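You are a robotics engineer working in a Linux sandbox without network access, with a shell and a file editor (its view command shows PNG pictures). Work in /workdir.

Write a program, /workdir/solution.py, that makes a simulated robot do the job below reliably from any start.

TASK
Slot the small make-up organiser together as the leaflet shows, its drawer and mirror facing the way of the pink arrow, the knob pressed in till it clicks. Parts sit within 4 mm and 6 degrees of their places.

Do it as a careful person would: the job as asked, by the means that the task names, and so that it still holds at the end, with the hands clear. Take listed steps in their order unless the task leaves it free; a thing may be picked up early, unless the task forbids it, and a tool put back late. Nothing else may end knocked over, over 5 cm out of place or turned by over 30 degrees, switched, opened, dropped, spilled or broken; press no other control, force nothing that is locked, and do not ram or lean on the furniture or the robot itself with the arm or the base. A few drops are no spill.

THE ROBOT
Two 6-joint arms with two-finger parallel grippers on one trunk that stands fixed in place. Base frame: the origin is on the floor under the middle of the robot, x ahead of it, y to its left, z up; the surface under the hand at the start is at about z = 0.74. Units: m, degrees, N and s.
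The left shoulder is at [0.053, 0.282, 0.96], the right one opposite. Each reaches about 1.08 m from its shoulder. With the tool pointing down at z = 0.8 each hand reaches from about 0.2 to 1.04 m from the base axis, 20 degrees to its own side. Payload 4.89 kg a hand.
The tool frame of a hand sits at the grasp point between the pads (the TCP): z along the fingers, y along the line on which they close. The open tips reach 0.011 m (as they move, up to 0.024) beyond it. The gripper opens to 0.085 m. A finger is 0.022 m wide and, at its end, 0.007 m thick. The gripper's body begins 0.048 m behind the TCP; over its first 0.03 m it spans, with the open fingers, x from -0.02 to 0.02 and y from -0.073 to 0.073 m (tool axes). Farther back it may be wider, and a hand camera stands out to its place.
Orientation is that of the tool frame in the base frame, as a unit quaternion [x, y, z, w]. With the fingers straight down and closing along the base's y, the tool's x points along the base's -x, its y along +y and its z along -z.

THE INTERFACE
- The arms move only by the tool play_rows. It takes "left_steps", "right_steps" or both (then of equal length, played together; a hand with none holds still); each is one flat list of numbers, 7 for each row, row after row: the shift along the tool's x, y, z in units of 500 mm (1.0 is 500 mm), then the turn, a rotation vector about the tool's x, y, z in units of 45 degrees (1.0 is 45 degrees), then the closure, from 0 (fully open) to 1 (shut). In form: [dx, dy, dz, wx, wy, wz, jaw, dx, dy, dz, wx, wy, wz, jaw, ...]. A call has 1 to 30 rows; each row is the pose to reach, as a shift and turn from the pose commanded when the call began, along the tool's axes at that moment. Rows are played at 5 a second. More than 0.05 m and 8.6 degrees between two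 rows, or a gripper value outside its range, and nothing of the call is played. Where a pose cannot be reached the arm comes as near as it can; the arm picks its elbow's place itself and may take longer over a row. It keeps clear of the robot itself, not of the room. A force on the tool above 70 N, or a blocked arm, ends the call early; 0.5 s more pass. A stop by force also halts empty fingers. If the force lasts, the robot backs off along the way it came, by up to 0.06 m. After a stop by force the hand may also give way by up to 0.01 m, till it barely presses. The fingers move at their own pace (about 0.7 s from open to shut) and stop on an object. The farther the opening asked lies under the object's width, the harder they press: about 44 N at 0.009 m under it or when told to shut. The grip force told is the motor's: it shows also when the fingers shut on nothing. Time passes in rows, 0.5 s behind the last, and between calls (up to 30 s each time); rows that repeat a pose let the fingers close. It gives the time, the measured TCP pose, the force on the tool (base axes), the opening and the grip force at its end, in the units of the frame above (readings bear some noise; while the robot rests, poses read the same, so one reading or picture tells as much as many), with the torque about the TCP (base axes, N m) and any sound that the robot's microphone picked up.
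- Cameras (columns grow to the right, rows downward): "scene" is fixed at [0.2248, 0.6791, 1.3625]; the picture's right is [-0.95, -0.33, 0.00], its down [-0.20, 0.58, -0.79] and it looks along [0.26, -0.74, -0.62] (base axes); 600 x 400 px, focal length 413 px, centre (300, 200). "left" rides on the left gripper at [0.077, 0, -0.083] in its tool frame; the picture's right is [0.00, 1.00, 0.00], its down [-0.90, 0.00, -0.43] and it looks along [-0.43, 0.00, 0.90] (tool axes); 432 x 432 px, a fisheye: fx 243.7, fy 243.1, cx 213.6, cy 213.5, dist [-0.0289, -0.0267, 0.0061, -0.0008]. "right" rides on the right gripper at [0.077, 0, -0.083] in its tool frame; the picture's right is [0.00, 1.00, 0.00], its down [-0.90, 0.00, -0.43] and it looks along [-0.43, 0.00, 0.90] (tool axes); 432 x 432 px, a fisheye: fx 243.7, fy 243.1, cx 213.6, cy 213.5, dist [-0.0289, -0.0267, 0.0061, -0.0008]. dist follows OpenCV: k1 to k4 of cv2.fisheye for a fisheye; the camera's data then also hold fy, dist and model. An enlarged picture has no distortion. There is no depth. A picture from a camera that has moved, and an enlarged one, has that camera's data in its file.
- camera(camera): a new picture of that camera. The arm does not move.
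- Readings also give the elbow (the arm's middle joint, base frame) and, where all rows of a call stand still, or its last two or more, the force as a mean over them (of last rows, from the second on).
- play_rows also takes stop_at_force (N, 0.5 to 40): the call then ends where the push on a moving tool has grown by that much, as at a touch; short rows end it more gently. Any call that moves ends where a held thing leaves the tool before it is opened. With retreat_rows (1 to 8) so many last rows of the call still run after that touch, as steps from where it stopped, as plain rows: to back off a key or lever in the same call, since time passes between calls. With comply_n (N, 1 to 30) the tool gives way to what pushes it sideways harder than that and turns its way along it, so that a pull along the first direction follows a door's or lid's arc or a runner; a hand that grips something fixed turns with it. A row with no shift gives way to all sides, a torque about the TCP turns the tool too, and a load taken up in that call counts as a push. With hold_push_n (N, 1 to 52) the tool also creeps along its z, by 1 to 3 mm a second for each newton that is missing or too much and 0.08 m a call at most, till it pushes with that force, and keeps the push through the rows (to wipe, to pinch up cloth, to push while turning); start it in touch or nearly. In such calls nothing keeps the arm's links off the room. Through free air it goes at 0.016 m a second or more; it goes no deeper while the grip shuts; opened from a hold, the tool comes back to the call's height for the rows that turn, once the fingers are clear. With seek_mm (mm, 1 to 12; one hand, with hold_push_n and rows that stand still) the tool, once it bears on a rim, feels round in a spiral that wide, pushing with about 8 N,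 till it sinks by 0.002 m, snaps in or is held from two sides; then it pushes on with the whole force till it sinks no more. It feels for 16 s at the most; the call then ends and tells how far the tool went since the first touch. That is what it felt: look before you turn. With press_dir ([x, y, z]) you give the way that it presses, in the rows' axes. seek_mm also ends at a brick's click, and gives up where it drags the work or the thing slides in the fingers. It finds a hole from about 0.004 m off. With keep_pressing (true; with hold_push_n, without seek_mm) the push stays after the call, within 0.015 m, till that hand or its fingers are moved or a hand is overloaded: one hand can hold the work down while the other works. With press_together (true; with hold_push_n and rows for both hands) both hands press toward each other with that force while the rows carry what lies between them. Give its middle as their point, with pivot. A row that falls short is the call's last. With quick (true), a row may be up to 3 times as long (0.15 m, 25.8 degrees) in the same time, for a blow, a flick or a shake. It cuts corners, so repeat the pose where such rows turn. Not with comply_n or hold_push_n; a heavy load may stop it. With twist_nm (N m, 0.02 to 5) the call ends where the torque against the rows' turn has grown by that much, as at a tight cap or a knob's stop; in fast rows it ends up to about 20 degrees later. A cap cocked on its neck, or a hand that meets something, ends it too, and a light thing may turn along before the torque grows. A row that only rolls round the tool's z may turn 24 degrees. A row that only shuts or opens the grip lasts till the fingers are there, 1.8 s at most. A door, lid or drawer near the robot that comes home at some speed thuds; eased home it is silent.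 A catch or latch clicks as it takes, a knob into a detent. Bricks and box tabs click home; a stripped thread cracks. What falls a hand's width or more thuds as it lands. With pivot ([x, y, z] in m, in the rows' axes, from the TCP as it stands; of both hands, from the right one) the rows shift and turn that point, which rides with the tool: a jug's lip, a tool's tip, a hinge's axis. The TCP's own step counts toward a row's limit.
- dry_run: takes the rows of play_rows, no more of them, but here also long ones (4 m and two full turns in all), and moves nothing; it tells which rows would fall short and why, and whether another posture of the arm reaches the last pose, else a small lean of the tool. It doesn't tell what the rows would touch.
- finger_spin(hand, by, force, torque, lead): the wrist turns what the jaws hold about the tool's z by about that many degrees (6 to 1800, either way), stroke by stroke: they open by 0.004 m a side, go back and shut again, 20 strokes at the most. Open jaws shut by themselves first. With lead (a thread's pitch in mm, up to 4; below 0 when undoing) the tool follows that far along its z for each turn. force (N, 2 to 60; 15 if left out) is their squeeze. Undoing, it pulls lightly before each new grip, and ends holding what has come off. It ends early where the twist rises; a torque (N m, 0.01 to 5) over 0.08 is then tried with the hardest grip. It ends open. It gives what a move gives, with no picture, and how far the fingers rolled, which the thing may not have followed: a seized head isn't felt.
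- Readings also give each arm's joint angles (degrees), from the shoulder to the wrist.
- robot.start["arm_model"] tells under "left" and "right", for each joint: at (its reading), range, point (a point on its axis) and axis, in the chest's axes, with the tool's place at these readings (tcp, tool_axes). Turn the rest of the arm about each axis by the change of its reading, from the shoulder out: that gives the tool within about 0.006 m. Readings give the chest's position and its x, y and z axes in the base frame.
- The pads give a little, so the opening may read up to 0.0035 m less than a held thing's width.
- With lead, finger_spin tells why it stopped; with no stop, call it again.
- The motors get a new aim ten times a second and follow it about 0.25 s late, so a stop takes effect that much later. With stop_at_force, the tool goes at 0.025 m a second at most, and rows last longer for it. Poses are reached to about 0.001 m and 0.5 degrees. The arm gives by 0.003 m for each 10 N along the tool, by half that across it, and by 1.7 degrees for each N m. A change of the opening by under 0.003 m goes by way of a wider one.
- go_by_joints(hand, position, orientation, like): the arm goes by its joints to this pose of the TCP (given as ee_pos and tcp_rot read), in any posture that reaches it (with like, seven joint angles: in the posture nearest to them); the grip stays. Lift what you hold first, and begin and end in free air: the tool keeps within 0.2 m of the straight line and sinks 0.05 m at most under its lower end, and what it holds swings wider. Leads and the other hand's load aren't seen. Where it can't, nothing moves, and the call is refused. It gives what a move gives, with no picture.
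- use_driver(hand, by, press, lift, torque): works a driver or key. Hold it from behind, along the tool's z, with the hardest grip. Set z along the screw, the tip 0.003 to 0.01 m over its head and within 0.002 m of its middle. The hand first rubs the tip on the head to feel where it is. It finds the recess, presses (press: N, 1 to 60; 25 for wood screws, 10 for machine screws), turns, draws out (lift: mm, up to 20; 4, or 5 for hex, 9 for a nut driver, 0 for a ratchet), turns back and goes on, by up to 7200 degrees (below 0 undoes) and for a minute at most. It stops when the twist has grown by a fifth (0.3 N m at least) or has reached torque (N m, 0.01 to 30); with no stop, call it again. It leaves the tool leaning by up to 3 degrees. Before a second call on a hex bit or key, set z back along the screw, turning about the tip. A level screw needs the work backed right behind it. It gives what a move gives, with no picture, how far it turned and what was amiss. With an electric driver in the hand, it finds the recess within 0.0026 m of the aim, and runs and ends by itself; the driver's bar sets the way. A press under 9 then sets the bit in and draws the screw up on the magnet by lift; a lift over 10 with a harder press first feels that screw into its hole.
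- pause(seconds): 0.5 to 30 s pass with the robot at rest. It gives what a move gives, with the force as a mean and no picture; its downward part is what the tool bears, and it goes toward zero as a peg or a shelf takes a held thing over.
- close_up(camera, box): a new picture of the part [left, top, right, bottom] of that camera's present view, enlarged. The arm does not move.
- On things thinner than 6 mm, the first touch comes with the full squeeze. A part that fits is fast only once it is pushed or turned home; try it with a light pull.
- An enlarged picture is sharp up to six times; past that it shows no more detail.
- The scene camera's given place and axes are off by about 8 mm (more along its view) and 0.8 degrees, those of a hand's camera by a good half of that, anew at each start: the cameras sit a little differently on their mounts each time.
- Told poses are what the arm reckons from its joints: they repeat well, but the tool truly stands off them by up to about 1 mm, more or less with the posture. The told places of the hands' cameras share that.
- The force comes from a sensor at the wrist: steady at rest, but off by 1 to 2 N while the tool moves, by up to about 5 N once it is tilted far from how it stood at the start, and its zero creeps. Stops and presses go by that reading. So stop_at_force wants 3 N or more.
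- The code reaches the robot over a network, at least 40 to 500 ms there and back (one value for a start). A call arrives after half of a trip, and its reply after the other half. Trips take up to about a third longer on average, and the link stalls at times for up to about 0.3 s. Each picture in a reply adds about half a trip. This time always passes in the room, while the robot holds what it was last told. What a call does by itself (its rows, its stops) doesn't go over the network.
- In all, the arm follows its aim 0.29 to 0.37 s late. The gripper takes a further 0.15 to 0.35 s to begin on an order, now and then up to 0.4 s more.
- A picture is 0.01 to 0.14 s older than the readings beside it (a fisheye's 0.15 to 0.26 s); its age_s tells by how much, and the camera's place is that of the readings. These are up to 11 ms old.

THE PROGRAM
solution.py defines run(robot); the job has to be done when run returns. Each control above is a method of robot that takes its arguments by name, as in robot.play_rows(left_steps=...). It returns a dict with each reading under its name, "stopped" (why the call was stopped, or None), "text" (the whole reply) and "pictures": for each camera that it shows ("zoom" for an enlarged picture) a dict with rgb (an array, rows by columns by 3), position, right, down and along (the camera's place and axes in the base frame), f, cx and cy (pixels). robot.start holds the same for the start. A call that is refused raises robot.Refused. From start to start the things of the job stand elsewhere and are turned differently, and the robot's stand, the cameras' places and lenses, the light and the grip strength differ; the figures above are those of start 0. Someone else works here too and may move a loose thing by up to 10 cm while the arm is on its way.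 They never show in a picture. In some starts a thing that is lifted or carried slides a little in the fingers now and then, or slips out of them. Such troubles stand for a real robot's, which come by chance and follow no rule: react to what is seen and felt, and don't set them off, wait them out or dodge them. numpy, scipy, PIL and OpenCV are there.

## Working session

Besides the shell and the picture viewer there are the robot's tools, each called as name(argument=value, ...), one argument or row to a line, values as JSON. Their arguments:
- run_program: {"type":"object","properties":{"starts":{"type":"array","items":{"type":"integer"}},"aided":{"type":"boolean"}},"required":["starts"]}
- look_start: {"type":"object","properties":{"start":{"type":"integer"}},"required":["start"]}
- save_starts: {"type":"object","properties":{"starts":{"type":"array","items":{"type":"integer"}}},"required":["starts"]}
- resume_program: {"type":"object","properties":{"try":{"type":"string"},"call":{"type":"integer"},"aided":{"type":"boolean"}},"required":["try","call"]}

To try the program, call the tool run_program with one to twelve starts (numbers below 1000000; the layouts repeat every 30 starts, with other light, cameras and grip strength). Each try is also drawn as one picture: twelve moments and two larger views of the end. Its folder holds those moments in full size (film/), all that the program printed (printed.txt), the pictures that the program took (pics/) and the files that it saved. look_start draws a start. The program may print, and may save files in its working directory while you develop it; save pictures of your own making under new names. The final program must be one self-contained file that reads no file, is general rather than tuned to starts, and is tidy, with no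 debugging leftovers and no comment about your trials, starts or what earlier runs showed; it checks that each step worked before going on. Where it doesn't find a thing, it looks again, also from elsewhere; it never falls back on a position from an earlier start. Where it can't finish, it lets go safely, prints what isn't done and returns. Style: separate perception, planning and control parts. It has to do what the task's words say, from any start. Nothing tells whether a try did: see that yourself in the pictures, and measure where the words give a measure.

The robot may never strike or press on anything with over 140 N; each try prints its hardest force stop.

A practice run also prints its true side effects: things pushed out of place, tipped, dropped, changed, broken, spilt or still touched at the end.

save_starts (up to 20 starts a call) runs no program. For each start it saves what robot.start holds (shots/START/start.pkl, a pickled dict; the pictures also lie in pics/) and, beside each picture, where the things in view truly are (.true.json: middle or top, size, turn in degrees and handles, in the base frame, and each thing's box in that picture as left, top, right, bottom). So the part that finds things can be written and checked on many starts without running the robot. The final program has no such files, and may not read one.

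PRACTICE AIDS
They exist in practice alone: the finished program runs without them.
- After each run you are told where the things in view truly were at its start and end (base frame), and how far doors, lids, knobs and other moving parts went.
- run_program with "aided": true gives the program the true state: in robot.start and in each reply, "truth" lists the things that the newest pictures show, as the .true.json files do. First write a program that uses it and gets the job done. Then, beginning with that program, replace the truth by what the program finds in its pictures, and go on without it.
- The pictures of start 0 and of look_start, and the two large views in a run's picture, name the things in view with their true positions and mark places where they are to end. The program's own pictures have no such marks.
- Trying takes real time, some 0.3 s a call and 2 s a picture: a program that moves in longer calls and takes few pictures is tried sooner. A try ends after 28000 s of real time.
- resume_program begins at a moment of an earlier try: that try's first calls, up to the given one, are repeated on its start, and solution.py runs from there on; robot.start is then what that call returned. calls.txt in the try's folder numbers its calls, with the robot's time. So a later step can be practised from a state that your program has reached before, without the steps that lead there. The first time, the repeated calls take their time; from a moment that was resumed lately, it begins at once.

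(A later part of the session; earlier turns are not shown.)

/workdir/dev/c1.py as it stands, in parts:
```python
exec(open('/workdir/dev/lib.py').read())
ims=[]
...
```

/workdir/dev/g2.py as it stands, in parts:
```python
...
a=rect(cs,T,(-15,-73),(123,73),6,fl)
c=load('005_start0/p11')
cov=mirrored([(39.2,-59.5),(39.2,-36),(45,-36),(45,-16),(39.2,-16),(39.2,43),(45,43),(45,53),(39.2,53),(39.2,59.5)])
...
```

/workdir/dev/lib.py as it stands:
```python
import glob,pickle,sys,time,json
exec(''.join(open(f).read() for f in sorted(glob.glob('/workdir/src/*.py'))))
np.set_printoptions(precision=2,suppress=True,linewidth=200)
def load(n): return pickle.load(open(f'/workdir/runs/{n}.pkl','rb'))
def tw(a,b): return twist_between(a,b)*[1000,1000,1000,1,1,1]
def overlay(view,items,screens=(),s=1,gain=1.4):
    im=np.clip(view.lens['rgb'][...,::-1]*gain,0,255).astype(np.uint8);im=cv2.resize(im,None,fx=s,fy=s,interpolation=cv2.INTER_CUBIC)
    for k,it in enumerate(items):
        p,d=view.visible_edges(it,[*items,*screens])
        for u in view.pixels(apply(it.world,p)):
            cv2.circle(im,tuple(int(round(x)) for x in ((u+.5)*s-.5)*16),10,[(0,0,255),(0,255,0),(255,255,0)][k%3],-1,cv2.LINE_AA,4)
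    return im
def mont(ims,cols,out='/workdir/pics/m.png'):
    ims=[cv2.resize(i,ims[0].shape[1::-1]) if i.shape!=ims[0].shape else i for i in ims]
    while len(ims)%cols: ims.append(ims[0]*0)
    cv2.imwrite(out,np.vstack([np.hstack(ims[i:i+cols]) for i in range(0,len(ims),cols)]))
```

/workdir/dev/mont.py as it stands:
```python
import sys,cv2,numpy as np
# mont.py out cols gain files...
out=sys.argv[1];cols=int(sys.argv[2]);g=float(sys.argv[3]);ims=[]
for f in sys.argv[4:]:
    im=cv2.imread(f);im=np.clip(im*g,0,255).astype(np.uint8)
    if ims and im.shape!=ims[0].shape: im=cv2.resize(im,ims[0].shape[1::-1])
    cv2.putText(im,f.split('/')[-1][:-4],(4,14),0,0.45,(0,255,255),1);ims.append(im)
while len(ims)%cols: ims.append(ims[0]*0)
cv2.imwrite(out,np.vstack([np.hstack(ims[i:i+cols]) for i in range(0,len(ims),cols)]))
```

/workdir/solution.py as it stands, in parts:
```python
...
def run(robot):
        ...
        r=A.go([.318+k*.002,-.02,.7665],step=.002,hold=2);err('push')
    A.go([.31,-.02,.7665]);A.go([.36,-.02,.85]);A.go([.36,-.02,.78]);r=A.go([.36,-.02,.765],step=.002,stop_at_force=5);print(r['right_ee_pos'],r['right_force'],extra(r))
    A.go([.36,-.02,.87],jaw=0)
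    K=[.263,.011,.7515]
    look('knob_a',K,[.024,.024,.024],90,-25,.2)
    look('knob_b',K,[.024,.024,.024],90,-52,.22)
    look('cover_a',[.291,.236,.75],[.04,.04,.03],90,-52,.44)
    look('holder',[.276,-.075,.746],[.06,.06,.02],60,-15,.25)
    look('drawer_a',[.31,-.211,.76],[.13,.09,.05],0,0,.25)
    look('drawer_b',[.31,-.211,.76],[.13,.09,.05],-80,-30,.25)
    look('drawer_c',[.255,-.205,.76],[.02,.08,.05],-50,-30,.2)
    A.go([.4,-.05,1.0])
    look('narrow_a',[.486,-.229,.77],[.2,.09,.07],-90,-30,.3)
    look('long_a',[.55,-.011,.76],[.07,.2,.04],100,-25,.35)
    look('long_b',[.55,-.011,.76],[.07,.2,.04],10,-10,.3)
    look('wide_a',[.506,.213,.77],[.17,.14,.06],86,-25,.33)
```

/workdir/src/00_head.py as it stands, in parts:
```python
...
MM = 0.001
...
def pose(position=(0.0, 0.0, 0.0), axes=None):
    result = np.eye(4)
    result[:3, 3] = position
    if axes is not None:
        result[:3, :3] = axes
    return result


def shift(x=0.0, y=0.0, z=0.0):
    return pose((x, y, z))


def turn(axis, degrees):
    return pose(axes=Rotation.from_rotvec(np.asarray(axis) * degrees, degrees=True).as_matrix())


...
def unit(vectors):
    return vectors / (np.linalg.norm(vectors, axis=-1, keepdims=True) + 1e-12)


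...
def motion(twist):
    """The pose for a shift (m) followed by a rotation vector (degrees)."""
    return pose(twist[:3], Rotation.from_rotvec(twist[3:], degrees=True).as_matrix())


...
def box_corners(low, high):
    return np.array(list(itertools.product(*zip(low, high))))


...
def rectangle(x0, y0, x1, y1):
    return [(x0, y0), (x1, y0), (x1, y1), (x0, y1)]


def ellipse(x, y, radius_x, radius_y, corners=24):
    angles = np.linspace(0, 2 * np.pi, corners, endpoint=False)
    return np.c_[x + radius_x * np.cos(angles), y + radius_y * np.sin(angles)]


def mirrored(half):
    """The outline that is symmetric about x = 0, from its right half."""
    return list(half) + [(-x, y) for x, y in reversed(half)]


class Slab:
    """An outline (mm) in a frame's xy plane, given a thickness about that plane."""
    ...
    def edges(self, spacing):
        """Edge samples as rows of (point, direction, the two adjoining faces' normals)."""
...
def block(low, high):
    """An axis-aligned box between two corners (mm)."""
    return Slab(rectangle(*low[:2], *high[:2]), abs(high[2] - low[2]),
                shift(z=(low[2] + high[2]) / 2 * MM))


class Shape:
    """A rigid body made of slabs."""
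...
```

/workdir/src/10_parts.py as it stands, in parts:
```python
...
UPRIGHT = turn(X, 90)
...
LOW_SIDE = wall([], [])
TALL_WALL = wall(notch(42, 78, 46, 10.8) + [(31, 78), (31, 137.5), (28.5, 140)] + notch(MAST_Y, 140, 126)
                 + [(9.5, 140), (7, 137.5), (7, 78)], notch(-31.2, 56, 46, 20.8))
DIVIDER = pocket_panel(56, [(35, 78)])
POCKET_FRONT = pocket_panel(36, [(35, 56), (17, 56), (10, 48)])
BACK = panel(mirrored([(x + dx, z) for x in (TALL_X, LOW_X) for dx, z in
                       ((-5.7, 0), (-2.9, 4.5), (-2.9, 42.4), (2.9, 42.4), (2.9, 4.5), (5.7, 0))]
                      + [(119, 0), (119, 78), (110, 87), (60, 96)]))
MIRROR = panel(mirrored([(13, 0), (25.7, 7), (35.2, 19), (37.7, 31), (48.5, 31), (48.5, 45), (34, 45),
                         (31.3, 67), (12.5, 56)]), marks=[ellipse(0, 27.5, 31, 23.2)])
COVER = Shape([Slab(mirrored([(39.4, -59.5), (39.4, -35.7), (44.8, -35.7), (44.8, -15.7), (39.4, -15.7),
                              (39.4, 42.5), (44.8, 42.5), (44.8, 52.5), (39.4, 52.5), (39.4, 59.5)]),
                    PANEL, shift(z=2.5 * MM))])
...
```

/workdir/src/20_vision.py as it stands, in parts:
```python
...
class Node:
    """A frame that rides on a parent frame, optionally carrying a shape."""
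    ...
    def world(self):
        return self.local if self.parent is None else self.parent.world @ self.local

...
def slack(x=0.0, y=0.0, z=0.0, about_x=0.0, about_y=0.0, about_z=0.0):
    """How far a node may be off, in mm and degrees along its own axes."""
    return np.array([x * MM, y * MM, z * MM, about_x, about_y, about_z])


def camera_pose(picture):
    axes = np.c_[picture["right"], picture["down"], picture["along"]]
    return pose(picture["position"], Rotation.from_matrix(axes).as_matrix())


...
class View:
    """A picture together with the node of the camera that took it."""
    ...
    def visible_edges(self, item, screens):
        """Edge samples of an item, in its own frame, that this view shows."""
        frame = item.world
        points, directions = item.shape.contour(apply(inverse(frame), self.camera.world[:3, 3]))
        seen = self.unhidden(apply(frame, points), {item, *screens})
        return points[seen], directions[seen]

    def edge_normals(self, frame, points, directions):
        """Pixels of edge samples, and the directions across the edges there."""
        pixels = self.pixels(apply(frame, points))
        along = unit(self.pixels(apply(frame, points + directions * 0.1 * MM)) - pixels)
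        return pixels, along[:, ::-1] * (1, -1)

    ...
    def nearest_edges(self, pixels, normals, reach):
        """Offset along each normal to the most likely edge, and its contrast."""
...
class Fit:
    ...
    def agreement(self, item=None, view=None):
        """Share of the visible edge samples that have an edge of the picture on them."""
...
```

```bash
cd /workdir/runs/008_start0; head -c 1500 printed.txt; python3 ../../dev/mont.py ../../pics/m.png 4 1.8 grip_{a,b}.png knob_b.png cover_a.png holder.png drawer_{a,b,c}.png narrow_a.png long_{a,b}.png wide_a.png
```

```text
0.0252
grip_a []
fast [-0.2 -0.1 -0.8] [-0.23 -0.    0.11] [0.6, -0.5, 0.0] 15.1
p [-0.1 -0.2 -0.8] [-0.11 -0.11  0.11] [0.5, -0.4, 0.2] 16.2
p [-0.1 -0.2 -0.8] [-0.11 -0.11  0.11] [0.6, -0.1, -0.1] 17.4
(0, 0.3, 0) [-0.1 -0.5 -0.8] [-0.11 -0.11  0.11] [0.6, -0.7, 0.1] 18.3
(0, 0.3, 0) [-0.1 -0.8 -0.8] [-0.11 -0.11  0.11] [1.1, -0.1, -0.1] 19.3
(0, 0.3, 0) [ 0.2  0.1 -0.5] [-0.11 -0.11  0.11] [0.6, -0.7, -0.1] 20.2
(0, -0.3, 0) [ 0.3  0.3 -0.4] [-0.11 -0.11  0.11] [0.8, -1.0, 0.1] 21.2
(0, -0.3, 0) [ 0.2  0.6 -0.5] [-0.11 -0.11  0.11] [0.9, -0.7, 0.2] 22.2
(0, -0.3, 0) [ 0.7 -0.2 -0.7] [-0.11 -0.11  0.11] [0.8, -0.8, 0.2] 23.1
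(0, 0, -3) [-0.1 -0.3 -0.8] [-0.11 -0.23  0.11] [0.2, -0.4, 0.6] 24.1
(0, 0, -3) [ 0.3 -0.3 -0.8] [-0.11 -0.11  0.11] [0.0, 0.0, 1.1] 25.1
(0.3, 0, 0) [-0.1 -0.3 -0.7] [-0.11 -0.11  0.11] [0.0, -0.2, 0.6] 26.0
(0.3, 0, 0) [ 0.2 -0.1 -0.5] [-0.11 -0.11  0.11] [0.3, -0.1, 0.3] 27.0
(0, 0, 3) [ 0.2 -0.1 -0.2] [-0.11 -0.11  0.11] [0.0, -0.1, 0.0] 27.9
(0, 0, -3) [ 0.3 -0.3 -0.4] [-0.11 -0.11  0.11] [0.4, -0.6, -0.3] 28.9
(0, 0, -3) [ 0.2 -0.2 -0.6] [-0.11 -0.11  0.11] [0.0, -0.8, 0.1] 29.9
low [-0.6 -0.1 -0.1] [ 0.   -0.23  0.11] [0.6, -0.6, 0.4] 34.2
push [ 0.2 -0.6 -0.4] [ 0.   -0.23  0.11] [0.1, -0.5, -0.1] 36.3
push [0.  0.2 0. ] [ 0.   -0.23  0.11] [-0.3, -0.9, 0.1] 37.9
push [-0.1  0.   0. ] [ 0.   -0.23  0.11] [-0.4, -0.8, 0.3] 39.5
push [ 0.1 -0.5 -0.2] [ 0.   -0.23  0.11] [-0.1, -0.5, 0.2] 41.0
stopped stopped in row 6 (right hand): the force on th
```

View /workdir/pics/m.png

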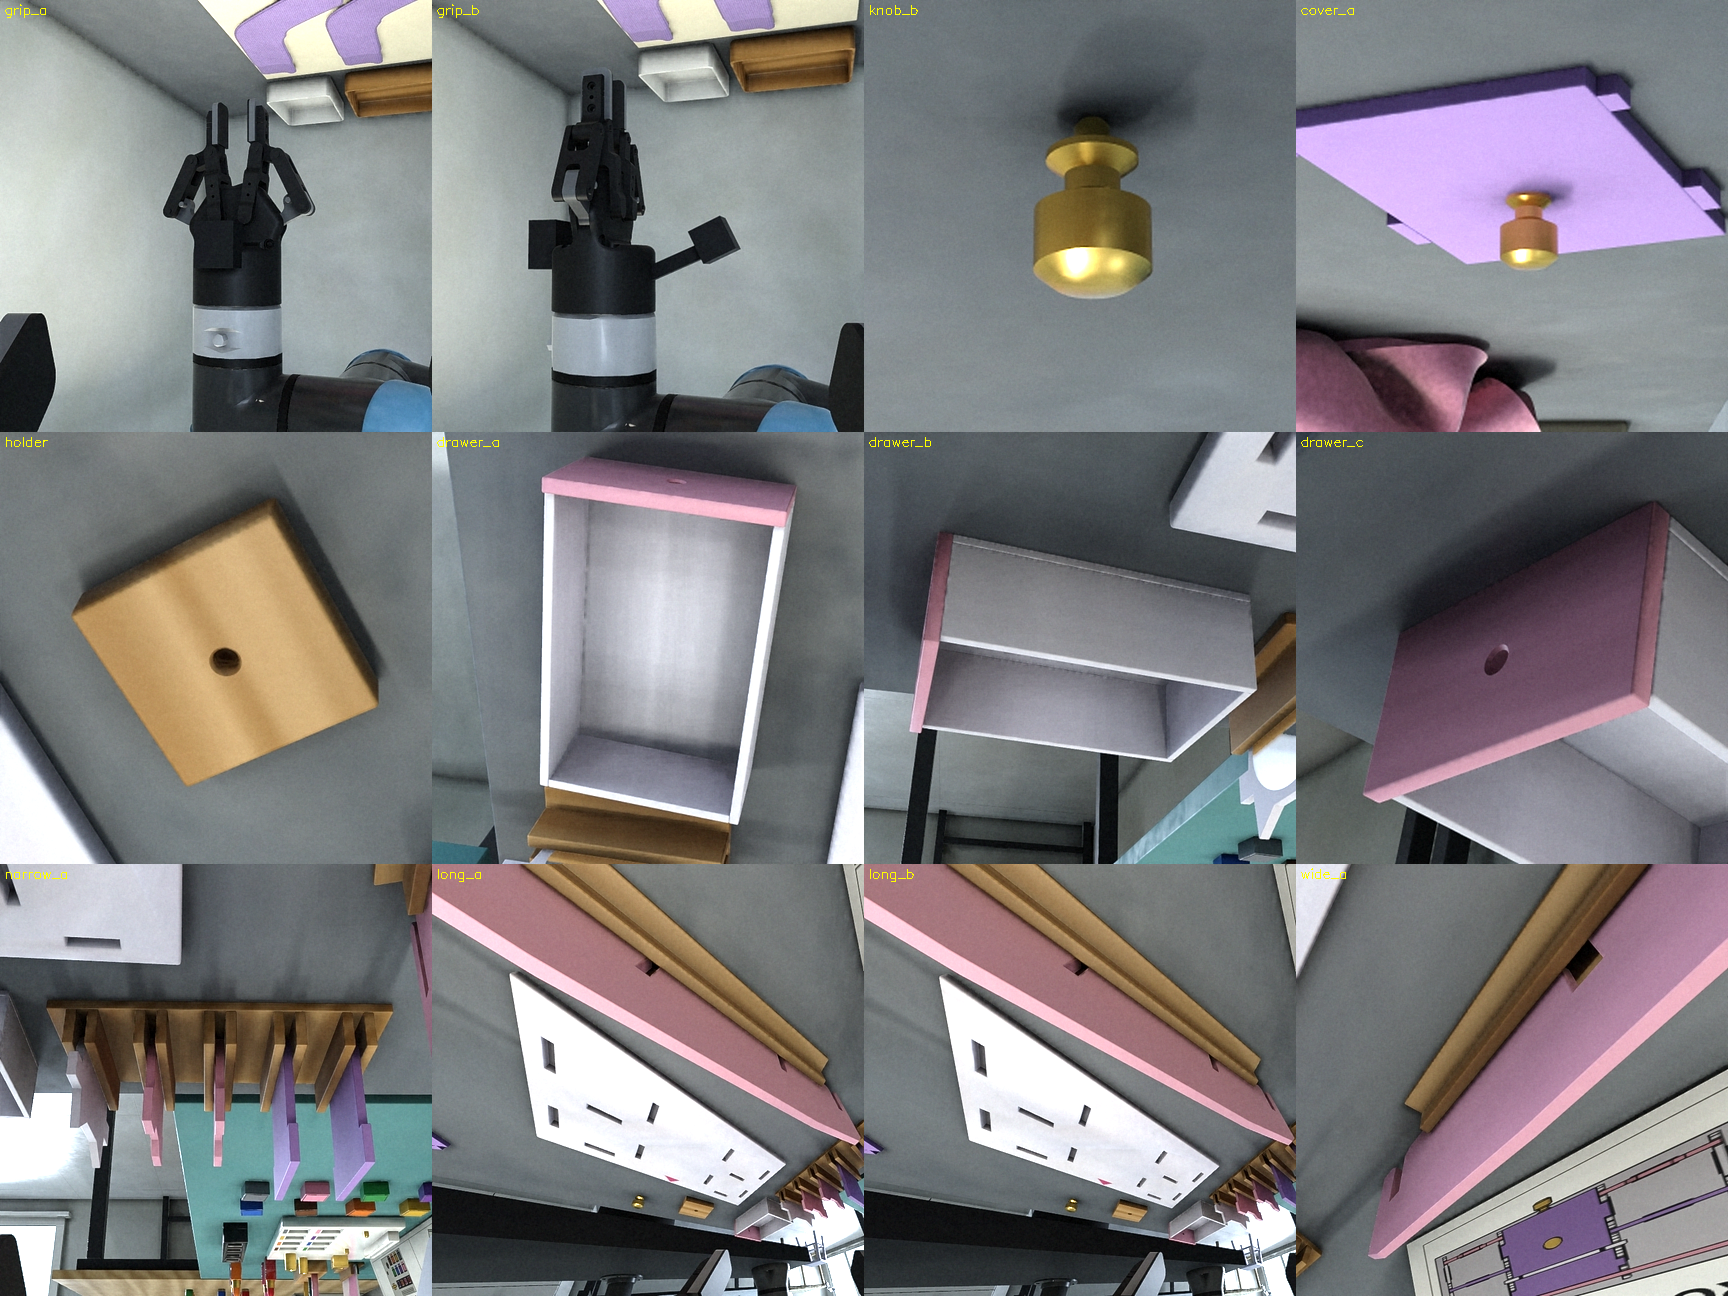

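```bash
cd /workdir
cat >> src/00_head.py <<'E'

    def filling(self, spacing):
        return np.vstack([slab.filling(spacing) for slab in self.slabs] + [self.edges[::2, 0]])


class Turned:
    """A body of revolution about z, from (radius, height) points in mm."""

    def __init__(self, profile):
        self.radii, self.heights = np.array(profile, float).T * MM
        self.low = np.r_[[-self.radii.max()] * 2, self.heights[0]]
        self.high = np.r_[[self.radii.max()] * 2, self.heights[-1]]
        self.corners = box_corners(self.low, self.high)

    def rings(self, count):
        return np.dstack([np.multiply.outer(self.radii, ellipse(0, 0, 1, 1, count)),
                          np.repeat(self.heights[:, None], count, 1)])

    def meets(self, points, ways, distances):
        probes = points[:, None] + ways[:, None] * distances[:, None]
        radii = np.interp(probes[..., 2], self.heights, self.radii, 0, 0)
        return (np.linalg.norm(probes[..., :2], axis=2) < radii - 0.1 * MM).any(1)

    def blocks(self, points, eye):
        ways = unit(eye - points)
        ahead = np.maximum(((self.low + self.high) / 2 - points)[:, None] @ ways[..., None] - 15 * MM, 0)
        return self.meets(points + ways * ahead[:, 0], ways, np.arange(0, 30, 0.6) * MM)

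    def contour(self, eye):
        """Points and directions on the silhouette."""
        points = [self.rings(28).reshape(-1, 3)]
        directions = [unit(np.cross(Z, points[0]))]
        bearing, distance = np.arctan2(eye[1], eye[0]), np.hypot(eye[0], eye[1]) + 1e-9
        for height in np.arange(self.heights[0] + 0.5 * MM, self.heights[-1], MM):
            radius, above = np.interp([height, height + 1e-5], self.heights, self.radii)
            slope = (above - radius) / 1e-5
            cosine = (radius + slope * (eye[2] - height)) / distance
            for angle in bearing + np.array([-1, 1]) * np.arccos(cosine) if abs(cosine) < 1 else ():
                outward = np.array([np.cos(angle), np.sin(angle), 0])
                points.append([outward * radius + Z * height])
                directions.append([unit(outward * slope + Z)])
        points, directions = np.vstack(points), np.vstack(directions)
        keep = ~self.meets(points, unit(eye - points), np.arange(-24, 24, 0.3) * MM)
        return points[keep], directions[keep]

    def filling(self, spacing):
        return self.rings(max(6, int(2 * np.pi * self.radii.max() / spacing))).reshape(-1, 3)
E
cat >> src/10_parts.py <<'E'
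KNOB = Turned([(2.3, -15), (2.3, -10.4), (6, -10.39), (6, -9.6), (3.5, -7.6), (3.5, -6), (7.5, -3.8),
               (7.5, 3.8), (3.6, 7.6)])
HOLDER = Shape([Slab(rectangle(-25, -25, 25, 25), 12, shift(z=6 * MM), marks=[ellipse(0, 0, 3.3, 3.3, 12)])])


def rack(length, depth, height, grooves):
    ribs = [block((-length / 2, y + side * 3.3, 6), (length / 2, y + side * 8.3, height))
            for y in grooves for side in (-1, 1)]
    return Shape([block((-length / 2, -depth / 2, 0), (length / 2, depth / 2, 6))] + ribs, 8 * MM)


def finger_reach(opening):
    """How far the finger tips stand beyond the TCP."""
    return np.sqrt(0.0575 ** 2 - (opening / 2 - 0.0057) ** 2) - 0.0334


def gripper(opening, margin=0):
    """The hand's shape in the tool frame, grown by a margin (mm) except at the pads."""
    inner, tip = opening / 2 / MM, finger_reach(opening) / MM
    knuckle, knuckle_z = 65 + 0.19 * inner + margin, -62 - 0.55 * inner
    across = pose(axes=np.c_[Y, Z, X])
    slabs = []
    for side in (-1, 1):
        for width, outline in (
                (22, rectangle(inner, tip - 38, inner + 7, tip)),
                (16 + 2 * margin, rectangle(inner + 7, tip - 42, inner + 14 + margin, tip - 6 + margin / 2)),
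                (38 + 2 * margin, [(inner + 1, tip - 43), (inner + 24, tip - 40 + margin),
                                   (inner + 33 + margin, tip - 48 + margin), (knuckle, knuckle_z + margin),
                                   (knuckle, knuckle_z - 12 - margin), (35, -95), (5, -80)])):
            slabs.append(Slab([(side * y, z) for y, z in outline], width, across))
    for low, high in (((-30, -38, -90), (30, 38, -64)), ((-57, -20, -102), (-35, 20, -64)),
                      ((64, -17, -120), (103, 17, -78)), ((30, -8, -125), (70, 8, -102))):
        slabs.append(block(np.array(low) - margin, np.array(high) + margin))
    slabs.append(Slab(ellipse(0, 0, 41 + margin, 41 + margin, 8), 215 + 2 * margin, shift(z=-192 * MM)))
    return Shape(slabs, 20 * MM)
E
cat > dev/g3.py <<'E'
exec(open('/workdir/dev/lib.py').read())
N=pose((.077,0,-.083),np.c_[Y,[-.9033,0,-.429],[-.429,0,.9033]])
MR=N@motion(slack(-1.35,1.89,1.41,-.15,-.02,.04));CL=motion(slack(-1.23,5.08,16.42,.06,.27,-.12))
def V(n): p=load('008_start0/'+n);return View(p,Node(pose(*p['tcp'])@MR))
def V5(n): p=load('005_start0/'+n);return View(p,Node(camera_pose(p)@CL))
def score(vs,n,sc=()):
    t=[]
    for v in vs:
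        p,d=v.visible_edges(n,sc);u,m=v.edge_normals(n.world,p,d);o,c=v.nearest_edges(u,m,4);t+=list((c>.012)*np.exp(-(o/1.2)**2))
    return np.mean(t)
def tune(name,vs,T,mk,x,free,sc=lambda n:[]):
    x=np.array(x,float);n=Node(T,shape=mk(x));S=sc(n)
    for st in (1,1,.5,.5,.25):
        Fit(vs,[n]+S,{n:free,**{v.camera:slack(.3,.3,.3) for v in vs}})
        for i in range(len(x)):
            s=[]
            for d in (-2,-1,0,1,2): y=x.copy();y[i]+=d*st;n.shape=mk(y);s.append(score(vs,n,S)-abs(d)*1e-4)
            x[i]+=(np.argmax(s)-2)*st
        n.shape=mk(x)
    print(name,x,score(vs,n,S),tw(T,n.world));return [overlay(v,[n]+S,gain=1.8) for v in vs]
ims=[]
ims+=tune('drawer',[V('drawer_a'),V('drawer_b'),V('drawer_c')],shift(.31,-.211,.74)@turn(Z,-96),lambda x:Shape([Slab(rectangle(-x[0],0,x[0],x[1]),x[8],shift(y=(-59.5+x[8]/2)*MM)@UPRIGHT,marks=[ellipse(0,x[2],x[3],x[3],12)]),Slab(mirrored([(x[4],x[7]),(x[4],-59.5+x[8]),(x[5],-59.5+x[8]),(x[5],x[9])]),x[6],shift(z=x[6]/2*MM))]),[39,43.5,22,2.7,34,38,40,55.5,5,59.5],slack(2,2,.5,0,0,1))
ims+=tune('holder',[V('holder')],shift(.276,-.075,.74)@turn(Z,-90),lambda x:Shape([Slab(rectangle(-x[0],-x[0],x[0],x[0]),x[1],shift(z=x[1]/2*MM),marks=[ellipse(0,0,x[2],x[2],12)])]),[25,12,3.3],slack(2,2,.1,0,0,1))
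ims+=tune('narrow',[V('narrow_a')],shift(.486,-.229,.74)@turn(Z,-91),lambda x:Shape([block((-42,-96,0),(42,96,6))]+[block((-42,y+s*x[0],6),(42,y+s*x[1],28)) for y in(-76,-38,0,38,76) for s in(-1,1)],5*MM),[3.3,8.3],slack(2,2,.3,0,0,1),lambda n:[Node(shift(0,y*MM,6*MM-s.low[2]),n,s) for y,s in zip((-76,-38,0,38,76),(MIRROR,POCKET_FRONT,POCKET_FRONT,DIVIDER,DIVIDER))])
ims+=tune('long',[V5('p9')],shift(.55,-.011,.74)@turn(Z,-79),lambda x:rack(x[0],x[1],x[2],[0]),[180,40,24],slack(2,2,.3,0,0,1),lambda n:[Node(shift(z=6*MM),n,BACK)])
ims+=tune('wide',[V5('p1')],shift(.506,.213,.74)@turn(Z,-94),lambda x:rack(x[0],160,28,[-60,-20,20,60]),[136],slack(2,2,.3,0,0,1),lambda n:[Node(shift(0,y*MM,6*MM-s.low[2]),n,s) for y,s in zip((-60,-20,20,60),(LOW_SIDE,LOW_SIDE,TALL_WALL,TALL_WALL))])
k=Node(shift(.263,.011,.755),shape=KNOB);vs=[V('knob_a'),V('knob_b')];f=Fit(vs,[k],{k:slack(2,2,1),vs[1].camera:slack(.5,.5,.5)});print(k.world[:3,3]*1000,f.agreement());ims+=[overlay(v,[k],gain=1.8,s=2)[190:622,216:648] for v in vs]
c=Node(shift(.291,.236,.74)@turn(Z,-158),shape=COVER);k=Node(shift(0,-.009,.0154),c,KNOB);vs=[V('cover_a'),V5('p11')];f=Fit(vs,[c,k],{c:slack(2,2,.3,0,0,1),k:slack(2,2,1),vs[0].camera:slack(1,1,1)});print(k.local[:3,3]*1000,f.agreement());ims+=[overlay(vs[0],[c,k],gain=1.8)]
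for n in 'ab':
    v=V('grip_'+n);g=gripper(.0252);g.edges=np.vstack([s.edges(.003) for s in g.slabs]);ims.append(overlay(v,[Node(pose(*v.lens['other']),shape=g)],gain=1.8))
mont(ims,4)
E
time python3 dev/g3.py
```

```text
drawer [39.   43.5  23.    2.7  34.   37.75 40.   56.5   5.   59.75] 0.6733113646435478 [-0.59  0.93 -0.15  0.    0.    0.22]
holder [25.   12.    3.55] 0.8608675977163114 [-0.89  0.82 -0.17  0.    0.   -0.1 ]
narrow [3.05 8.8 ] 0.8090356804873813 [-0.26  0.42  0.19  0.    0.    0.01]
long [180.25  40.25  23.  ] 0.8377110919416861 [-0.79  0.01 -0.22  0.    0.    0.56]
wide [135.75] 0.7030649039956828 [-0.44 -1.02  0.13  0.    0.   -0.32]
[263.01  10.79 756.76] 0.8478260869565217
[-0.12 -8.51 16.01] 0.9089068825910931
real	0m4.639s
user	0m4.738s
sys	0m0.060s
```

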